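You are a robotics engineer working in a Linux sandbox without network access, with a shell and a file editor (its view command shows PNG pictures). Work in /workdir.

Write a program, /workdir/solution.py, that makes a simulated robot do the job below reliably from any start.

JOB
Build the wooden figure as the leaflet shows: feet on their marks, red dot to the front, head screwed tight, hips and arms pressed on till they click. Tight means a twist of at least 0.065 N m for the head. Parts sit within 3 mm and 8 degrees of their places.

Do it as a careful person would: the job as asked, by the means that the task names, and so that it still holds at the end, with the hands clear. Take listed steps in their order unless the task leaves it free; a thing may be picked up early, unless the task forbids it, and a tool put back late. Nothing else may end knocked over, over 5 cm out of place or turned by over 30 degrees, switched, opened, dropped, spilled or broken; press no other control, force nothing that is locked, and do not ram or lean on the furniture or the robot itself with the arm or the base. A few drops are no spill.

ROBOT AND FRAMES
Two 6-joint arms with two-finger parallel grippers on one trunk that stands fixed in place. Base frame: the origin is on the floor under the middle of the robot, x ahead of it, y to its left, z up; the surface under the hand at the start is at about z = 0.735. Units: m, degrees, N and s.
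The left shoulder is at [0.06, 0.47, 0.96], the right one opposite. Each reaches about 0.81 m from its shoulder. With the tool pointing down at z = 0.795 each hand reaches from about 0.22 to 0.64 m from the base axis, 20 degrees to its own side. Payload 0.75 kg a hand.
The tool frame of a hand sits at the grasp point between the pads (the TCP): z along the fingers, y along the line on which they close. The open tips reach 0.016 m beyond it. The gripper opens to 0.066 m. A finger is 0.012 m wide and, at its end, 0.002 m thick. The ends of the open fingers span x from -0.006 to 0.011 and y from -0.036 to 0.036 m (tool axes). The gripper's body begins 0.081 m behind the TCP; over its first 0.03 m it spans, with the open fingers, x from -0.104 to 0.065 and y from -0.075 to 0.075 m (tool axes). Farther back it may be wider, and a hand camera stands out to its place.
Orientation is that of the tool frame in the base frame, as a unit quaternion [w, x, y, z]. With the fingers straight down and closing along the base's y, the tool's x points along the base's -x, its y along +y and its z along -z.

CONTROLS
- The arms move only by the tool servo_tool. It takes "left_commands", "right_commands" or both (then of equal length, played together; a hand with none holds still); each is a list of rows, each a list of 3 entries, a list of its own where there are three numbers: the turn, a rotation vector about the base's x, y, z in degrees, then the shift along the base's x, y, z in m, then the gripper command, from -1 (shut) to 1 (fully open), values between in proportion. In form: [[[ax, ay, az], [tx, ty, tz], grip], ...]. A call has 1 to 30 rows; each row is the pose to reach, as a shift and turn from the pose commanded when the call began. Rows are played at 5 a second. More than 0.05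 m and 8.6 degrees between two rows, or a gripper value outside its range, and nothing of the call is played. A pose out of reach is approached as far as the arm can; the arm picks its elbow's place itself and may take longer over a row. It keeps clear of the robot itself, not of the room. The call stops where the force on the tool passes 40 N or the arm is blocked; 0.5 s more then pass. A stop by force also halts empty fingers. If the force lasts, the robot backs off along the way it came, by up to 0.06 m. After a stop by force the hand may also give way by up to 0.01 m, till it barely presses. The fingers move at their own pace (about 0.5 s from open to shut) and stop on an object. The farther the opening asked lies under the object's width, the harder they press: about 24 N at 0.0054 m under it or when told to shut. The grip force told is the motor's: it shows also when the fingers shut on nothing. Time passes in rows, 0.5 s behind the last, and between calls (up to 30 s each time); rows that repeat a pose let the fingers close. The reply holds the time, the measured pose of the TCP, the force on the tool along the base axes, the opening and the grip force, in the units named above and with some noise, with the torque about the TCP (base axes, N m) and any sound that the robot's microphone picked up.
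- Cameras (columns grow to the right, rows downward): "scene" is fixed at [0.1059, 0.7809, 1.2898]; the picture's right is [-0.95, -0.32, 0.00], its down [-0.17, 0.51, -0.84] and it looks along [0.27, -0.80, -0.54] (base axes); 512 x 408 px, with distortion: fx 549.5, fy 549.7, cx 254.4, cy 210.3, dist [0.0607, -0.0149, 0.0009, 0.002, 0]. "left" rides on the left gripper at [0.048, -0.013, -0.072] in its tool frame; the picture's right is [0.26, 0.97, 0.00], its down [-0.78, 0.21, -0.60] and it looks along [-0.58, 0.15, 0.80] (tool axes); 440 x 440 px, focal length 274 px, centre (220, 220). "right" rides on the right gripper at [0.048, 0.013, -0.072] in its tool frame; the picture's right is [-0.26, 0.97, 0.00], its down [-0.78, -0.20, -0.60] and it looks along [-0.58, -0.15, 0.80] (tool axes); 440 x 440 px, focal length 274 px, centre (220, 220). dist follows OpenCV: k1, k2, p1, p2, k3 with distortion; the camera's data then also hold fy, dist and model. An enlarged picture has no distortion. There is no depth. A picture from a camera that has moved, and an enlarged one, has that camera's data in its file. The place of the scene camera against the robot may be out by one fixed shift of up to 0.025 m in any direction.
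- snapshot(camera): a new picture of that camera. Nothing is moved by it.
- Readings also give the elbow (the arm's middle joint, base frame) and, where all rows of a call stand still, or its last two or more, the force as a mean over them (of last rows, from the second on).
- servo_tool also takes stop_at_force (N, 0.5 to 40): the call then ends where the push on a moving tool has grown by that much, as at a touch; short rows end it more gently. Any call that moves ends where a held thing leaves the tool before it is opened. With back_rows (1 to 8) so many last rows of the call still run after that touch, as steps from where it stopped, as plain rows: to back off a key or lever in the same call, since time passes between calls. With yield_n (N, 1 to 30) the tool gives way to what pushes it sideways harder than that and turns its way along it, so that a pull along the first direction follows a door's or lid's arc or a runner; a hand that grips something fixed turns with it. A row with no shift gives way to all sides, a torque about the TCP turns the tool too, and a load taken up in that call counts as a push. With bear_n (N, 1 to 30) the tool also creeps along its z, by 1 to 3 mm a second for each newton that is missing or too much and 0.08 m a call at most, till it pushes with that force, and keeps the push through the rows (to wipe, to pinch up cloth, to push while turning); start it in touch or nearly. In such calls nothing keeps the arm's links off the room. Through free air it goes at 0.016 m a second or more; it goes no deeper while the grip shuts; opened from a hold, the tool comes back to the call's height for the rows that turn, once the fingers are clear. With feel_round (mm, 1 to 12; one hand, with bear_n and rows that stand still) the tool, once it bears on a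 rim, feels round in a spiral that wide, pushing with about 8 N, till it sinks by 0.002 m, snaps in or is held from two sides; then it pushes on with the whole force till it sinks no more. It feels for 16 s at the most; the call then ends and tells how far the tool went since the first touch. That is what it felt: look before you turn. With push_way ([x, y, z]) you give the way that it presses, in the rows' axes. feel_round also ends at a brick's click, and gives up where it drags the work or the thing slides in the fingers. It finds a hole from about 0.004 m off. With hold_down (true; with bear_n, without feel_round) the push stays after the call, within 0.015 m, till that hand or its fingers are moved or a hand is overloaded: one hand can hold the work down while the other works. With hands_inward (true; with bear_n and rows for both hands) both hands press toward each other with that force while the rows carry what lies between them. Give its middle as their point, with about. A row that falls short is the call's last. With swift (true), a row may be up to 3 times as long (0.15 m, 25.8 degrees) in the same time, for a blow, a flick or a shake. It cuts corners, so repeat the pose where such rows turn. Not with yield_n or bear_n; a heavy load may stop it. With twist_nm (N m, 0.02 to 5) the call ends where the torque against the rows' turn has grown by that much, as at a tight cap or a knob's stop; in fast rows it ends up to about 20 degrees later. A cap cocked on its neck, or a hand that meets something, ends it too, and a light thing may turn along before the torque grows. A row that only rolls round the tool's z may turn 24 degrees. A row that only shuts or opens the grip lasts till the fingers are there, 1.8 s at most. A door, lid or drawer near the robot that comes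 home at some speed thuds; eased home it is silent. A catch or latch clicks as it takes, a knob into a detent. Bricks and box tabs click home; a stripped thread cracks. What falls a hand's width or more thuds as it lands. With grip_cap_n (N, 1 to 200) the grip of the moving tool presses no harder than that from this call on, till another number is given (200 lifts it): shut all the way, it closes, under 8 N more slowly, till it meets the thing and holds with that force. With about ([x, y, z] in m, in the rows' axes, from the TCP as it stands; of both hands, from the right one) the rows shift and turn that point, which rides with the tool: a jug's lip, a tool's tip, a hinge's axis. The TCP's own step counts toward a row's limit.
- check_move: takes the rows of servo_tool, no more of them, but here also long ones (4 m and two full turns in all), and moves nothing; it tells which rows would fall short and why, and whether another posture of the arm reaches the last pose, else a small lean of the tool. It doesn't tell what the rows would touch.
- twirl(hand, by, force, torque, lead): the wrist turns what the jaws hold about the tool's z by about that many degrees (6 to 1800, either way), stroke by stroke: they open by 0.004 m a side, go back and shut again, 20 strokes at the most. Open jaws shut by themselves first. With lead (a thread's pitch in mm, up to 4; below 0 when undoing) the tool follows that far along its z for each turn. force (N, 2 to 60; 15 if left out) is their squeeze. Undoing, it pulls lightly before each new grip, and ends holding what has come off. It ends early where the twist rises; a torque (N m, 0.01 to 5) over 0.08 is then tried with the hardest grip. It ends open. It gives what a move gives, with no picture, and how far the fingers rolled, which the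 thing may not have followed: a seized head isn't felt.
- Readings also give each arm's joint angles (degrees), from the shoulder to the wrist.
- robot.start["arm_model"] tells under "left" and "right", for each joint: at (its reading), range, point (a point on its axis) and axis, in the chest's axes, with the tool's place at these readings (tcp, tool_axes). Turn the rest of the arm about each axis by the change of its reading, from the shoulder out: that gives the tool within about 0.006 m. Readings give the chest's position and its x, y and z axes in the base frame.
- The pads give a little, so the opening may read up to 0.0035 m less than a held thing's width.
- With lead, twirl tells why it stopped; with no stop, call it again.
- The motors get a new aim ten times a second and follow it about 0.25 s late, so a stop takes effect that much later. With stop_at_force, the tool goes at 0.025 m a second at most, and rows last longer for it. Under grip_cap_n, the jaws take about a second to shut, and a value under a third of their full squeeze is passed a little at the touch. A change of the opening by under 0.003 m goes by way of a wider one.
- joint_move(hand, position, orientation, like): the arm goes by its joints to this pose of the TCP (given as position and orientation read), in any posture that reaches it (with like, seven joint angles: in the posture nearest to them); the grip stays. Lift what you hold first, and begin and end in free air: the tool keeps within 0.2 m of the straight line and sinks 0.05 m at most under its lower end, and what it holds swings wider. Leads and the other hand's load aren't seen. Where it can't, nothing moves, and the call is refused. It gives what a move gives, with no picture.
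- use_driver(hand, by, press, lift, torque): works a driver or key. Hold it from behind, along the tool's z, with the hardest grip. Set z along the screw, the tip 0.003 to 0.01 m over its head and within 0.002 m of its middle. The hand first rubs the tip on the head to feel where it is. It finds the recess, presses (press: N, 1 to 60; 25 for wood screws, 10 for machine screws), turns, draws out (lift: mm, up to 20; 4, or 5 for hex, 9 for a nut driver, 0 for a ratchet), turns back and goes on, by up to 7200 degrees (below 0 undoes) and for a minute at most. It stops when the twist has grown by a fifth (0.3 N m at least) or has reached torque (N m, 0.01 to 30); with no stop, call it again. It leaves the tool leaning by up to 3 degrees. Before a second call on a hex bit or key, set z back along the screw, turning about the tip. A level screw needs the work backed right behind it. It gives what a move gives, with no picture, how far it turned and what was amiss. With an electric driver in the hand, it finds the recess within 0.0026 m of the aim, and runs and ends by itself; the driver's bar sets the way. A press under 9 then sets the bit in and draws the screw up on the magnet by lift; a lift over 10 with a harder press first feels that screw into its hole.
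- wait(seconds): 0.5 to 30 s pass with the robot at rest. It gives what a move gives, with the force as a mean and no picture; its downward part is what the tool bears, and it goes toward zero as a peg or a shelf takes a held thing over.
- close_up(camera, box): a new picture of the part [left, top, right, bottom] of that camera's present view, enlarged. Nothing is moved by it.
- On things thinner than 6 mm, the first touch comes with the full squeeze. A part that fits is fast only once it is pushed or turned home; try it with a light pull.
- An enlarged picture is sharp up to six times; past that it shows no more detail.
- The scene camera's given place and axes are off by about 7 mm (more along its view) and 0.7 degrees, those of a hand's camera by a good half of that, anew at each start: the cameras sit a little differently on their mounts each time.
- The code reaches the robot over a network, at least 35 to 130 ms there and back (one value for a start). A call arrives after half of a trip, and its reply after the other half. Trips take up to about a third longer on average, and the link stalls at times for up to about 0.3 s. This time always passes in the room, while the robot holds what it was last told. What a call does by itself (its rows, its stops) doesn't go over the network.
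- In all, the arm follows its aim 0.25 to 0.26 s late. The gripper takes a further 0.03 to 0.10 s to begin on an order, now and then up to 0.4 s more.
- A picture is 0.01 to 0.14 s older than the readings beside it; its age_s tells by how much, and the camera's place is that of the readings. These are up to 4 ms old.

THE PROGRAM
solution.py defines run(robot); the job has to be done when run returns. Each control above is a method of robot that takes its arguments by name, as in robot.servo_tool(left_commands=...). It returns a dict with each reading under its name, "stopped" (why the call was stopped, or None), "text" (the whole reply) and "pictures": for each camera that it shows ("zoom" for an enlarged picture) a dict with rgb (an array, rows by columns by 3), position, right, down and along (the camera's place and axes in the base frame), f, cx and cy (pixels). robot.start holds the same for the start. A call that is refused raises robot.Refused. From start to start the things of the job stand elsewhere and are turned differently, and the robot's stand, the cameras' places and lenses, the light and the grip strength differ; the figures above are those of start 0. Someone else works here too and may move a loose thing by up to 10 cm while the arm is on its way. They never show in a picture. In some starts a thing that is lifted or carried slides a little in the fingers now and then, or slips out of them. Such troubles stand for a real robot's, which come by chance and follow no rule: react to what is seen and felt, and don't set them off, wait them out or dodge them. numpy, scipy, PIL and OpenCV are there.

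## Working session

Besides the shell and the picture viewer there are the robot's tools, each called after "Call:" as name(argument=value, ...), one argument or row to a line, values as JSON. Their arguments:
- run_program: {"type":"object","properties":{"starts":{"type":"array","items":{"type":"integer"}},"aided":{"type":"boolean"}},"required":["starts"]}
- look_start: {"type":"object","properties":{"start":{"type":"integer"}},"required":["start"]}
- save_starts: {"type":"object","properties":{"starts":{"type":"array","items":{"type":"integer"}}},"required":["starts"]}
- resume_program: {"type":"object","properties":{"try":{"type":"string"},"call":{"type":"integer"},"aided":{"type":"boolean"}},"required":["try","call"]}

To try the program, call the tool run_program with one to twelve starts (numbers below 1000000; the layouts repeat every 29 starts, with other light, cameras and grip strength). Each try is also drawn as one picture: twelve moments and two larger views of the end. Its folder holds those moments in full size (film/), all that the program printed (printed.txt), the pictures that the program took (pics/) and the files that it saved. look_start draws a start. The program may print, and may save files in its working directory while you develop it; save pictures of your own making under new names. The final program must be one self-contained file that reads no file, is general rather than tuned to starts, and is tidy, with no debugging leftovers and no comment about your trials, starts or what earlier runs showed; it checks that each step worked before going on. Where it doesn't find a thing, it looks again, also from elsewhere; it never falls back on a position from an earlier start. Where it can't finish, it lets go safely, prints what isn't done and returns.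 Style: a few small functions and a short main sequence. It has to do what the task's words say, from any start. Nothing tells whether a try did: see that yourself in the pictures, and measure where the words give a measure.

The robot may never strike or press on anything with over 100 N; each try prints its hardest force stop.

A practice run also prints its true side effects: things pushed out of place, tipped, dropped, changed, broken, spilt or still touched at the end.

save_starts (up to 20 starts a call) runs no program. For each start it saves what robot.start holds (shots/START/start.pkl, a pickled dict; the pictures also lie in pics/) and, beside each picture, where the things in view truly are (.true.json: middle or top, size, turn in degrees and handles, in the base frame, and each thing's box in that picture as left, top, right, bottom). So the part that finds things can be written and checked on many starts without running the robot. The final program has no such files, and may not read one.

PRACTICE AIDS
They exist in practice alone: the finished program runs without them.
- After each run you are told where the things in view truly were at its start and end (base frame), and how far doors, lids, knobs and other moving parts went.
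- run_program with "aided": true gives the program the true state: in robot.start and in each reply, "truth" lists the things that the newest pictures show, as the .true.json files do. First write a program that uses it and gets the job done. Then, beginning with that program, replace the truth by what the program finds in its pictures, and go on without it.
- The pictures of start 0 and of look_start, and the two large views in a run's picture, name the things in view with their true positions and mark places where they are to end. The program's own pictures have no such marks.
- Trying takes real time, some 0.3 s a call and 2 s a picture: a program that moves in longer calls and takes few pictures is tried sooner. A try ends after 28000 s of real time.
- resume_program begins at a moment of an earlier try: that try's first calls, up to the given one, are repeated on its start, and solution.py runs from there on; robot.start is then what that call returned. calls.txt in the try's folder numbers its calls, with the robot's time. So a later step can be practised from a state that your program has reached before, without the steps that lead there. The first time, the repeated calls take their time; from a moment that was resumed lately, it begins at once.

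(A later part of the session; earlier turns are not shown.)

```bash
cd /workdir; cat src/i_handle.py src/j_main.py
```

```text
# ---------------------------------------------------------------- picking parts up and putting them on

TIGHT = 0.11
COARSE, FINE = [0.008, 0.006, 0.004, 0.003, 0.002], [0.003, 0.002, 0.0012, 0.0007, 0.0005]


def turns_of(name):
    """Turns about its upright axis that leave a part as it is."""
    return spin(2, rad(ALL_ROUND if name in ROUND else [0, 180] if name == "hips" else [0]))


def refind(world, hand, thing, reaches):
    """Corrects the pose of a loose part from a close look; tells how much of its outline was found."""
    view = hand.look(thing.middle, 0.022 + norm(thing.skin - thing.middle, axis=1).max())
    tilt, height = (0.04, 0.002) if hand.other.held else (0.008, 0.0007)
    return refine(world, [view], thing, [tilt, tilt, 0.06, 0.004, 0.004, height], reaches)


def grasp(world, plan):
    """Closes the fingers on a part, after closer and closer looks at it."""
    hand, thing, world.handled = plan.hand, plan.thing, plan.thing
    hand.open_to(plan.width + SPARE)
    travel(world, hand, backed(thing.pose @ plan.grasp, APPROACH), 0.003)
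    if refind(world, hand, thing, COARSE + FINE[2:]) < 0.36 and not hand.other.held:
        raise Trouble(f"the {thing.name} is not where it was")
    hand.settle(backed(thing.pose @ plan.grasp, 0.018), 0.002, 2)
    refind(world, hand, thing, FINE)
    hand.line(backed(thing.pose @ plan.grasp, 0.002), 0.008)
    hand.settle(thing.pose @ plan.grasp, 0.001)
    hand.open_to(0)
    if not -0.0045 < hand.opening - plan.width < 0.003:
        raise Trouble(f"the fingers did not get hold of the {thing.name}")
    hand.held, hand.hold = thing, inv(hand.tool) @ thing.pose @ plan.grasp @ inv(plan.held)
    hand.hold[1, 3] = inv(plan.held)[1, 3]


def pick(world, plan):
    """Takes a part, lifts it unless it is on the figure, and passes it on if so planned; gives the last plan."""
    hand, thing = plan.hand, plan.thing
    travel_home(world, hand.other)
    grasp(world, plan)
    if not world.holds(thing.name, thing.pose):
        hand.line(raised(hand.tool, 0.03), 0.008)
    if plan.then:
        travel(world, hand, plan.goal @ inv(hand.hold), 0.002)
        origin, thing.pose = thing.pose, hand.tool @ hand.hold
        try:
            grasp(world, plan.then)
            let_go(hand)
            travel_home(world, hand)
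        finally:
            thing.pose = origin
    return plan.then or plan


def let_go(hand):
    if hand.held:
        hand.held.pose, hand.held = hand.tool @ hand.hold, None
    hand.open_to(hand.opening + 0.009)
    hand.line(backed(hand.tool, 0.045))


def set_down(world, hand, goal):
    """Puts the held thing on the table at the goal pose."""
    thing, tool = hand.held, goal @ inv(hand.hold)
    travel(world, hand, raised(tool, 0.02), 0.002)
    hand.settle(raised(tool, 0.004), 0.0015, 2)
    hand.line(raised(tool, -0.002 if thing.name == "base" else 0), 0.003)
    let_go(hand)
    thing.pose = placed(goal, np.r_[thing.pose[:2, 3], goal[2, 3]])


def put_away(world, hand):
    """Sets the held thing down where it came from or at a free spot; failing that, right below the hand."""
    thing = hand.held
    goals = np.concatenate([thing.pose[None]] + (resting_poses(world, thing) if thing.name != "base" else []))
    score = place_merit(world, hand, thing, goals @ inv(hand.hold), np.full(len(goals), hand.opening + 0.003), 0.01)
    for goal in goals[np.argsort(0.02 * np.arange(len(goals)) - score - goals[:, 2, 2])[:3]]:
        with suppress(Trouble):
            hand.line(raised(hand.tool, 0.012))
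            set_down(world, hand, goal)
        if not hand.held:
            return
    load = apply(hand.tool, np.vstack([load_of(thing, hand.hold), BALLS[:, :3]]))
    drops = np.arange(0, 0.4, 0.002)
    blocked = world.room([thing]).distance(load - drops[:, None, None] * UP).min(1) < 0.002
    with suppress(Trouble):
        hand.line(raised(hand.tool, -drops[blocked.argmax()]), 0.004, touching=True)
    let_go(hand)


def empty_hands(world, hands):
    """Lets go safely of whatever the hands hold."""
    for hand in sorted(hands, key=lambda hand: hand.held is not None):
        if hand.held and hand.opening > 0.0015 and not world.holds(hand.held.name, hand.tool @ hand.hold):
            put_away(world, hand)
        elif hand.held or hand.grip == -1:
            let_go(hand)


def move_over(world, plans):
    """Carries out the best of the plans to put a thing elsewhere on the table; tells whether there was one."""
    plan = best_of(world, plans)
    if plan:
        pick(world, plan)
        set_down(world, plan.hand, plan.goal)
        if refind(world, plan.hand, plan.thing, COARSE + FINE[2:]) < 0.42:
            raise Trouble(f"the {plan.thing.name} does not rest as it was put down")
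    return plan is not None


def shift_base(world, hands):
    """Takes the bare base by its rods and sets it where both hands work well, facing the robot."""
    base, parts, ground = Thing("base", world.base), world.loose, world.ground
    world.base, world.loose = None, parts + [base]
    try:
        site = base_site(world, base)
        if norm(site - base.pose[:3, 3]) > 0:
            world.ground = np.where(norm((MAP - site)[..., :2], axis=2) < 0.095, np.nan, ground)
            for part in itertools.compress(parts, in_the_way(parts, site)):
                move_over(world, relay_plans(world, hands, part, partial(standing_plans, world, hands)))
        rim = cKDTree(base.skin)
        for _ in range(3):
            if not move_over(world, base_plans(world, hands, base, site)):
                break
            parts = [part for part in parts if rim.query(part.skin)[0].min() > 0.004]
    finally:
        with suppress(Trouble):
            empty_hands(world, hands)
        world.base, world.loose, world.ground = settled(base.pose), parts, ground


def make_way(world, hands, thing):
    """Moves the nearest of a part's neighbours elsewhere; tells whether one could be moved."""
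    others = sorted(world.loose, key=lambda other: norm(other.middle - thing.middle))[1:]
    return any(move_over(world, relay_plans(world, hands, other, partial(standing_plans, world, hands)))
               for other in others if norm(other.middle - thing.middle) < 0.17)


def fetch(world, hands, step):
    """Takes a part with a grasp that serves for the step: at once, from the other hand, or after moving things over."""
    things = [thing for thing in world.loose if thing.name == step.name]
    placed_on = [thing for thing in things if world.holds(thing.name, thing.pose)]
    goals = world.seat(step) @ turns_of(step.name)
    if placed_on:
        things, goals = placed_on, goals[[norm(turn_of(goals @ inv(placed_on[0].pose)), axis=1).argmin()]]
    direct, handed = (partial(planner, world, hands, goals=goals, step=step) for planner in (plans_for, handover_plans))
    for _ in range(5):
        for planner in [direct] if placed_on else [direct, handed]:
            plan = best_of(world, [plan for thing in things for plan in planner(thing)])
            if plan:
                return pick(world, plan)
        moved = not placed_on and any(move_over(world, relay_plans(world, hands, thing, onward))
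                                      for onward in (direct, partial(standing_plans, world, hands)) for thing in things)
        if not moved and not (world.setbacks and make_way(world, hands, things[0])):
            break
    raise Trouble(f"there is no way to bring the {step.name} to the figure")


class Fitting:
    """Puts the part in one hand onto the figure, while the other hand's camera watches from the side."""

    def __init__(self, world, plan, step):
        self.world, self.hand, self.thing, self.step = world, plan.hand, plan.thing, step
        self.turn, self.slide = inv(world.seat(step)) @ plan.goal, step.slide / 1000
        self.bias, self.post, self.views = np.zeros(6), None, []

    def tool_at(self, height):
        """The tool pose that holds the part in line, at a height above its seat."""
        return self.world.seat(self.step) @ shift(0, 0, height) @ self.turn @ inv(self.hand.hold)

    def miss(self):
        """Where the part is, as a turn and shift from its seat in the seat's axes."""
        return gap(self.turn, inv(self.world.seat(self.step)) @ self.hand.tool @ self.hand.hold)

    def measure(self, windows, reaches, yaw_spread=0.02):
        """Fits the figure and the held part to pictures of the windows (hand, point, radius)."""
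        world, hand = self.world, self.hand
        self.views = views = [looker.look(point, radius) for looker, point, radius in windows]
        part, pivot = hand.tool @ hand.hold, shift(*windows[0][1])
        around = [(BACKGROUND[thing.name], thing.pose) for thing in world.loose if thing is not self.thing]

        def base(x):
            return nudge(pivot, x[:6]) @ inv(pivot) @ world.base

        def scene(x):
            things = [(self.thing.shape, nudge(part, x[6:12]))] + world.bodies(base(x), x[18:]) + around
            return [view.bodies(things, nudge(view.camera, x[12:18] * (looker is not hand)))
                    for view, (looker, _, _) in zip(views, windows)]

        spread = np.r_[0.004, 0.004, yaw_spread, [0.003] * 2, 0.002, [0.05] * 3, [0.002] * 3, [0.004] * 3, [0.002] * 3, SLACK]
        result = fit(views, scene, spread, reaches, np.r_[np.zeros(12), self.bias, world.slack])
        world.base, world.slack = base(result.x), result.x[18:]
        hand.hold, self.bias = inv(hand.tool) @ nudge(part, result.x[6:12]), result.x[12:18]
        for view in views[1:]:
            view.camera = nudge(view.camera, self.bias)
        if self.thing.name in ROUND:
            self.turn = spin(2, heading((inv(world.seat(self.step)) @ hand.tool @ hand.hold)[:, 0]))
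        return share([s[0] for s in result.support]), share([b for s in result.support for b in s[1:2 + len(world.done)]])

    def close_look(self, reaches=FINE):
        hand, name = self.hand, self.thing.name
        point = (hand.tool @ hand.hold)[:3, 3] + (-0.005 if name.endswith("arm") else 0.008) * UP
        windows = [(looker, point, 0.035 if name in ("neck", "waist") else 0.05) for looker in (hand, hand.other)]
        if name.endswith("arm"):
            windows = [(hand, point - 0.025 * UP, 0.07), (hand.other, point, 0.025),
                       (hand.other, apply(self.world.base, 0.18 * UP), 0.07)]
        return self.measure(windows, reaches, 0.02 if self.step.support == "base" else 0.002)

    def faces_front(self):
        """Whether the last pictures show the part's toe or red dot where it is taken to be; if not, notes where it is."""
        part, turn = Thing(self.thing.name, self.hand.tool @ self.hand.hold), 0.0
        if part.name == "shin":
            turn = toe_turn(self.views, part, [thing for thing in self.world.figure + self.world.loose if thing is not self.thing])
        elif part.name == "chest" and dot_balance(self.views, part) < -0.6:
            turn = np.pi
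        if abs(turn) < rad(12):
            return True
        self.hand.hold = self.hand.hold @ spin(2, turn)
        return False

    def look_at_marks(self):
        """Takes the base's turn from its marks alone, since the parts on it have play."""
        world = self.world
        marks, parts = apply(world.base, np.array([0, 0.009, 0])), world.background()[1:]
        views = [looker.look(marks, 0.04) for looker in (self.hand, self.hand.other)]

        def scene(x):
            things = [(SHAPES["base"][:2], world.base @ spin(2, x[0]))] + parts
            return [view.bodies(things, view.camera @ shift(*slip, 0)) for view, slip in zip(views, x[1:].reshape(2, 2))]

        result = fit(views, scene, [0.03] + [0.002] * 4, FINE)
        if share([support[0] for support in result.support]) > 0.5:
            world.base = world.base @ spin(2, result.x[0])

    def watch(self):
        """Brings the other hand to its post, and takes the measure of the figure and the part."""
        world, hand, seated = self.world, self.hand, self.tool_at(0)
        passes = np.array([hand.tool, self.tool_at(self.slide / 2), seated, backed(seated, 0.045)])
        tip = min(world.tip(self.step), (hand.tool @ hand.hold)[:3, 3], key=lambda point: point[2])
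        self.post = observer_post(world, hand, passes, tip)
        travel(world, hand.other, self.post, 0.01)
        centre = (world.tip(self.step) + world.base[:3, 3]) / 2
        windows = [(looker, centre + 0.01 * UP, 0.07 + 0.7 * (centre[2] - DISC)) for looker in (hand, hand.other)]
        if self.measure(windows, COARSE)[1] < 0.3:
            raise Trouble("the figure is not where it should be")
        if self.step.support != "base":
            self.look_at_marks()
        found, _ = self.close_look()
        if not self.faces_front() or found < 0.3:
            raise Trouble(f"the {self.thing.name} is not in the fingers as it should be")

    def approach(self):
        """Brings the part over the tip and lines it up."""
        world, hand = self.world, self.hand
        confirm_base(world, hand.other)
        travel(world, hand, self.tool_at(self.slide + 0.016), 0.003)
        self.watch()
        hand.settle(self.tool_at(self.slide + 0.006), 0.0015, 2)

    def follow(self):
        """Takes a close look; a part that is no longer in the fingers as it was is lifted clear of the tip."""
        if self.close_look()[0] < 0.3 and self.close_look(COARSE + FINE[2:])[0] < 0.4:
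            self.hand.line(raised(self.hand.tool, self.slide + 0.016 - self.miss()[5]), 0.006)
            raise Trouble(f"the {self.thing.name} has slipped in the fingers")

    def engage(self):
        """Lowers the part till the tip is inside it; later tries probe along the watching camera's line of sight."""
        hand, sight = self.hand, unit((self.views[1].camera[:3, 3] - self.world.tip(self.step)) * [1, 1, 0])
        for offset in (0, 0, 1.3, -1.3, 0, 2.3, -2.3, 1.3, -1.3, 0):
            self.follow()
            aside = shift(*sight * offset / 1000)
            hand.settle(aside @ self.tool_at(self.slide + 0.003), 0.0008, 3)
            hand.line(aside @ self.tool_at(self.slide - 0.007), 0.003, touching=True)
            self.follow()
            depth, off_line = self.slide - self.miss()[5], norm(self.miss()[3:5])
            if depth > 0.0015 and off_line < (0.0024 if depth < 0.004 else 0.004):
                return
            hand.line(raised(hand.tool, max(0.007, depth + 0.004)))
        raise Trouble(f"the {self.thing.name} does not go on")

    def lower(self, height):
        """Slides the part down to a height above its seat, in stages.

        Where it sticks, it is lined up anew and pushed a little farther; a round part that keeps sticking
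        is left to slide the last bit by itself.
        """
        jams = 0
        while jams < 10:
            stage = max(self.miss()[5] - 0.025, height)
            self.hand.line(self.tool_at(stage - 0.002 * min(jams, 4)), 0.006, touching=True)
            if self.miss()[5] > max(stage, 0) + 0.005:
                self.hand.line(self.tool_at(self.miss()[5] + 0.003))
                self.follow()
                self.hand.settle(self.tool_at(self.miss()[5]), 0.0008, 2)
                jams += 1
                if self.thing.name in SLIDING and jams > 1 and self.miss()[5] < min(0.025, self.slide - 0.008):
                    return
            elif stage == height:
                return
        raise Trouble(f"the {self.thing.name} does not slide down")

    def press(self):
        """Pushes the part down harder and harder, keeping it in line, till it has clicked."""
        lead = np.zeros(6)
        for depth in np.arange(0.003, 0.04, 0.004):
            self.hand.line(nudge(self.tool_at(-depth), lead), 0.004, touching=True)
            if self.hand.rig.clicks > self.world.clicks:
                return self.hand.line(self.tool_at(0))
            lead[:5] += 0.7 * gap(self.hand.tool, self.tool_at(0))[:5]
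        raise Trouble(f"the {self.thing.name} does not click")

    def check(self, leeway):
        """Looks whether the part, now let go, sits in its place and is turned by no more than the leeway."""
        travel(self.world, self.hand.other, self.post, 0.01)
        if self.thing.name in SLIDING:
            self.thing.pose = self.world.seat(self.step) @ self.turn
        self.hand.hold = inv(self.hand.tool) @ self.thing.pose
        found, _ = self.close_look(COARSE[2:3] + FINE)
        self.thing.pose, miss = self.hand.tool @ self.hand.hold, self.miss()
        if found < 0.3 or not self.world.holds(self.thing.name, self.thing.pose) or not self.faces_front():
            raise Trouble(f"the {self.thing.name} is not on the figure as it should be")
        return norm(miss[3:]) < 0.0028 and abs(miss[2]) < leeway


def swept_by(hand):
    """Joint angles that the last joint passes in a whole stroke."""
    return np.c_[np.tile(hand.q[:5], (12, 1)), rad(np.arange(-165, 180, 30))]


def steady(world, hand):
    """Takes hold of the figure by its hips, clear of the other hand's strokes."""
    hips, grasps = world.figure[5], grasps_of("hips", "steady")
    room = Room([world.room().tree.data, arm_skin(hand.other, swept_by(hand.other), 0.04)])
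    tools = hips.pose @ grasps.tool
    score = merit(hand, room, np.stack([backed(tools, back) for back in (0, 0.02, APPROACH + 0.01)], 1), grasps.width + SPARE)
    score -= grasps.penalty + abs(lean_of(tools) - 70) / 60
    if score.max() == -np.inf:
        raise Trouble("the hips cannot be held")
    grasp, width = grasps.tool[score.argmax()], grasps.width[score.argmax()]
    hand.open_to(width + SPARE)
    travel(world, hand, backed(hips.pose @ grasp, APPROACH + 0.01), 0.003)
    hand.line(backed(hips.pose @ grasp, 0.002), 0.008)
    hand.settle(hips.pose @ grasp, 0.001)
    hand.open_to(0)
    if abs(hand.opening - width) > 0.006:
        raise Trouble("the fingers did not get hold of the hips")


def screw_on(world, hand):
    """Turns the head in long strokes till a fresh grip can no longer turn it with the tightening twist."""
    grip, width = raised(hand.tool, -0.003), hand.opening
    steady(world, hand.other)
    trial = False
    for stroke in range(16):
        angle, step = (rad(40), 4) if trial else (rad(160) - hand.q[5], 18)
        firm = "torque" in (hand.roll(angle, step, twist_nm=TIGHT)["stopped"] or "")
        if firm and trial:
            return
        trial = firm
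        hand.open_to(width + 0.013)
        hand.roll(rad(-150) - hand.q[5], 23)
        hand.settle(grip @ spin(2, heading((inv(grip) @ hand.tool)[:, 0])), 0.0025, 2)
        hand.open_to(0)
        if abs(hand.opening - width) > 0.004:
            raise Trouble("the head is not between the fingers")
    raise Trouble("the head does not get tight")


# ---------------------------------------------------------------- the job

def put_on(world, fitting):
    """Brings the part in the hand to its seat, makes it fast there, and lets go."""
    hand, name = fitting.hand, fitting.step.name
    if world.holds(name, fitting.thing.pose):
        fitting.watch()
    else:
        fitting.approach()
        fitting.engage()
    if name == "head":
        screw_on(world, hand)
    else:
        fitting.lower(0.003)
        fitting.follow()
        if name in CLICKING:
            fitting.press()
        else:
            fitting.lower(-0.004)
    let_go(hand)
    if name == "head":
        let_go(hand.other)


def recheck_first_foot(world, fitting):
    """Opens the other shin's step again, unless the fingers have passed that shin without turning it."""
    fitting.step = world.done[0]
    fitting.thing = world.reopen(fitting.step)
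    if fitting.check(rad(4)):
        world.finish(fitting.thing)


def carry_out(world, hands, step):
    """Does one step of the leaflet, and sets the part right again till it passes the check."""
    for leeway in {"chest": (3, 4, 6), "shin": (3.5, 4.5, 6)}.get(step.name, (5.5, 5.5, 6.5)):
        fitting = Fitting(world, fetch(world, hands, step), step)
        put_on(world, fitting)
        if fitting.check(rad(leeway)):
            break
    else:
        raise Trouble(f"the {step.name} does not sit in its place")
    world.clicks = fitting.hand.rig.clicks
    world.finish(fitting.thing)
    if len(world.done) == 2 and world.reopened < 3:
        recheck_first_foot(world, fitting)


def clear_hands(world, hands):
    """Lets go of everything, and takes the hands out of the way."""
    empty_hands(world, hands)
    for hand in sorted(hands, key=lambda hand: -hand.tool[2, 3]):
        travel_home(world, hand)


def build(world, hands):
    """Looks over the table and does all the steps that are left."""
    if world.base is None:
        calibrate(world, hands)
    else:
        clear_hands(world, hands)
        inspect(world, hands)
    survey(world, hands)
    if not world.done and not any(world.holds(thing.name, thing.pose) for thing in world.loose):
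        shift_base(world, hands)
    if missing_parts(world):
        survey(world, hands)
    while world.todo:
        carry_out(world, hands, world.todo[0])


def keep_trying(task, world, hands):
    """Repeats a task after each setback till it is through, or till too many come without a step getting done."""
    world.setbacks = 0
    while world.setbacks < 8:
        try:
            return task(world, hands)
        except (Trouble, ValueError, IndexError) as trouble:
            print("Setback:", trouble)
            world.setbacks += 1


def run(robot):
    hands, world = Rig(robot).hands, World()
    keep_trying(build, world, hands)
    keep_trying(clear_hands, world, hands)
    left = [step.name for step in world.todo]
    print("Not done: " + ", ".join(left) if left else "The figure is built.")
```

```bash
cd /workdir; cat tmp/ed.py; awk 'length>120 {print FILENAME":"FNR": "length}' src/*.py
```

```text
def sub(path,a,b,n=1):
    path='/workdir/'+path;s=open(path).read();assert s.count(a)>=1,(path,a);open(path,'w').write(s.replace(a,b) if n==0 else s.replace(a,b,n))
def between(path,a,b,new):
    path='/workdir/'+path;s=open(path).read();i=s.index(a);j=len(s) if b is None else s.index(b,i+1);open(path,'w').write(s[:i]+new+s[j:])
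src/c_vision.py:26: 124
src/c_vision.py:28: 126
src/c_vision.py:29: 137
src/e_world.py:11: 128
src/e_world.py:82: 125
src/f_calibrate.py:42: 126
src/f_calibrate.py:110: 122
src/f_calibrate.py:129: 122
src/f_calibrate.py:143: 130
src/g_survey.py:14: 121
src/g_survey.py:68: 131
src/g_xidentify.py:22: 133
src/g_xidentify.py:24: 133
src/g_xidentify.py:32: 123
src/g_xidentify.py:114: 131
src/g_xidentify.py:160: 146
src/g_xidentify.py:161: 124
src/g_xidentify.py:226: 125
src/h_plan.py:33: 125
src/h_plan.py:40: 123
src/h_plan.py:103: 138
src/h_plan.py:108: 122
src/h_plan.py:120: 123
src/h_plan.py:129: 121
src/h_plan.py:171: 122
src/h_plan.py:200: 125
src/h_plan.py:206: 121
src/h_plan.py:207: 123
src/h_plan.py:252: 121
src/i_handle.py:193: 126
src/i_handle.py:201: 122
src/i_handle.py:213: 122
src/i_handle.py:216: 131
src/i_handle.py:232: 121
src/i_handle.py:338: 126
```

```bash
cd /workdir; ls runs | tail -12; tail -30 runs/027_start50/printed.txt; grep -h "twist_nm" runs/027_start50/calls.txt | cut -c1-200 | tail -4
```

```text
025_start27
025_start28
026_start23
027_start33
027_start35
027_start40
027_start42
027_start46
027_start48
027_start50
027_start52
028_start42
The figure is built.
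```

```bash
cd /workdir; grep -il "crack" runs/*/log.txt runs/*/moves.txt runs/*/calls.txt 2>/dev/null | head; grep -n -i "torque\|twist" runs/027_start50/log.txt | tail -12 | cut -c1-260; cat src/d_hand.py
```

```text
177:[638 832s cpu96]     servo_tool {'twist_nm': 0.11} stopped in row 4 (right hand): the torque grew by the amount asked; the commanded pose is now the measured one stopped in row 4 (right hand): the torque grew by the amount asked; the commanded pose is now 
179:[644 842s cpu96]     servo_tool {'twist_nm': 0.11} stopped in row 5 (right hand): the torque grew by the amount asked; the commanded pose is now the measured one stopped in row 5 (right hand): the torque grew by the amount asked; the commanded pose is now 


# ---------------------------------------------------------------- the robot

FULL_OPENING = 0.066
BACKLASH = rad([0.15, 0.65, 0.3, 0.05, 0.05, 0.05])
PLAIN_FINGERS = [untraced(finger) for finger in FINGERS]


class Trouble(Exception):
    """A step has not worked, but another attempt may."""


class Rig:
    """The robot with its two hands, its newest readings and the number of clicks it has heard."""

    def __init__(self, robot):
        self.robot, self.readings, self.clicks = robot, dict(robot.start), 0
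        self.hands = [Hand(self, side) for side in SIDE]

    def call(self, control, **arguments):
        try:
            reply = getattr(self.robot, control)(**arguments)
        except self.robot.Refused as refusal:
            raise Trouble(f"{control} was refused: {refusal}")
        self.readings.update(reply)
        self.clicks += bool(re.search("heard:.*(snap|click)", reply["text"]))
        return reply


class Hand:
    """One arm. Poses are true ones: the readings corrected by the calibration."""

    def __init__(self, rig, side):
        self.rig, self.side = rig, side
        self.offsets, self.stand, self.mount = np.zeros(6), np.eye(4), camera_mount(side)
        self.cast, self.lag, self.grip = np.array([0.1, 0.0]), np.zeros(6), 1.0
        self.held, self.hold, self.command = None, None, self.reading

    def read(self, name):
        return self.rig.readings[f"{self.side}_{name}"]

    @property
    def other(self):
        return self.rig.hands[self is self.rig.hands[0]]

    @property
    def opening(self):
        return self.read("grip_width")

    @property
    def reading(self):
        T = shift(*self.read("position"))
        T[:3, :3] = Rotation.from_quat(np.roll(self.read("orientation"), -1)).as_matrix()
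        return T

    @property
    def q(self):
        return joints(self.side, self.reading)[0]

    @property
    def tool(self):
        return self.tool_at(self.q)

    def tool_at(self, q):
        return self.stand @ links(self.side, q + self.offsets)[2]

    def solve(self, T):
        return joints(self.side, inv(self.stand) @ T, self.offsets)

    def rows(self, aims):
        """Rows of servo_tool that lead from the present joint angles through the aims."""
        lead = wrap(joints(self.side, self.command)[0] - self.q)
        return [gap(self.command, T) for T in links(self.side, np.asarray(aims) + lead)[2]]

    def servo(self, rows, **options):
        commands = [[deg(row[:3]).tolist(), row[3:].tolist(), self.grip] for row in rows]
        reply = self.rig.call("servo_tool", **{self.side + "_commands": commands}, **options)
        cut_short = reply["stopped"] or "out of reach" in reply["text"]
        self.command = self.reading if cut_short else nudge(self.command, rows[-1])
        return reply

    def take_command(self):
        """Commands the pose that is read, so that the commanded pose is known from here on."""
        self.command = self.reading
        self.rig.call("joint_move", hand=self.side, position=list(self.read("position")),
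                      orientation=list(self.read("orientation")), like=list(self.read("joint angles")))

    def roll(self, angle, step, **options):
        """Turns the last joint alone by the angle, so many degrees a row."""
        angles = np.linspace(0, angle, int(abs(angle) / rad(step)) + 2)[1:]
        return self.servo([np.r_[self.command[:3, 2] * a, 0, 0, 0] for a in np.r_[angles, angle, angle]], **options)

    def spaced(self, corners, step, angle):
        """Joint angles along straight joint moves through the corners, in steps of limited size."""
        path = []
        for a, b in itertools.pairwise(corners):
            T = links(self.side, np.linspace(a, b, 7))[2]
            far = norm(np.diff(T[:, :3, 3], axis=0), axis=1).max() * 6 / step
            wide = max(norm(turn_of(T[1:] @ inv(T[:-1])), axis=1).max() * 6, abs(b - a).max() / 1.5) / rad(angle)
            path += list(np.linspace(a, b, int(max(far, wide)) + 2)[1:])

    def play(self, path, touching=False, slow=False):
        """Follows joint angles, leading each joint by the play that its friction causes.

        Friction alone can trip the force limit of a stretched arm, so a path in free air goes on slowly after a stop,
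        as long as it makes headway.
        """
        while len(path):
            start, lag, aims = self.q, self.lag, [self.q]
            for q, step in zip(path[:24], np.diff(np.vstack([start, path[:24]]), axis=0)):
                lag = np.clip(lag + 5 * step, -BACKLASH, BACKLASH)
                aims.append(q + lag - self.lag)
            aims = self.spaced(aims, 0.046, 8)[:29]
            stopped = self.servo(self.rows(np.vstack([aims, aims[-1]])))["stopped"]
            self.lag = self.lag + aims[-1] - self.q
            if stopped or not touching:
                self.lag = np.clip(self.lag, -BACKLASH, BACKLASH)
            if stopped and (touching or "force" not in stopped or slow and norm(self.q - start) < 0.04):
                raise Trouble(f"the {self.side} hand was stopped: {stopped}")
            if stopped:
                rest = path[norm(path[:24] - self.q, axis=1).argmin():]
                return self.play(self.spaced([self.q, *rest], 0.008, 2), slow=True)
            path = path[24:]

    def line(self, goal, step=0.012, touching=False):
        """Moves the tool straight to a pose."""
        start = self.tool
        way = gap(start, goal)
        count = int(max(norm(way[3:]) / step, norm(way[:3]) / (8 * step))) + 1
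        path, room = self.solve(np.array([nudge(start, way * k / count) for k in range(1, count + 1)]))
        if room.min() < -rad(4) or abs(np.diff(np.vstack([self.q, path]), axis=0)).max() > 1:
            raise Trouble(f"the {self.side} hand cannot reach that far")
        self.play(path, touching)

    def settle(self, goal, within=0.001, attempts=4):
        """Repeats small corrections till the tool rests near the pose; gives the distance that is left."""
        for attempt in range(attempts + 1):
            miss = gap(self.tool, goal)
            miss = np.hypot(norm(miss[3:]), 0.05 * norm(miss[:3]))
            if miss < within or attempt == attempts:
                return miss
            self.line(goal)

    def open_to(self, width, **options):
        self.grip = float(np.clip(2 * width / FULL_OPENING - 1, -1, 1))
        self.servo(np.zeros((4, 6)), **options)

    def gripper(self, T, fingers=PLAIN_FINGERS):
        """The (shape, pose) of the fingers of this hand with its tool at T."""
        return [(shape, T @ shift(0, s * self.opening / 2, 0)) for shape, s in zip(fingers, (1, -1))]

    def look(self, point=None, radius=0.0):
        """A picture of the whole view, or one enlarged to the ball of that radius about a point."""
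        if point is None:
            reply = self.rig.call("snapshot", camera=self.side)
        else:
            X = apply(inv(self.tool @ self.mount), point)
            half = float(np.clip(274 * radius / max(X[2], 0.01), 37, 220))
            u, v = np.clip(220 + 274 * X[:2] / max(X[2], 0.01), half, 440 - half).tolist()
            reply = self.rig.call("close_up", camera=self.side, box=[u - half, v - half, u + half, v + half])
        picture = next(iter(reply["pictures"].values()))
        camera = self.tool @ self.mount
        if point is None:
            self.cast = colour_cast(picture["rgb"])
        other = self.other.gripper(self.other.tool, FINGERS) + [(GRIPPER_BODY, self.other.tool)]
        return View(picture, camera, self.cast, self.gripper(inv(self.mount)), other)

    def aimed(self, point, turns, distance, dip=0.0):
        """Tool poses with the given turns whose camera sees the point so many degrees off the fingertips."""
        sight = np.stack([0 * dip, -np.sin(rad(dip)), np.cos(rad(dip))], -1) * np.asarray(distance)[..., None]
        return placed(turns, point - (turns[..., :3, :3] @ apply(self.mount, sight)[..., None])[..., 0])
```

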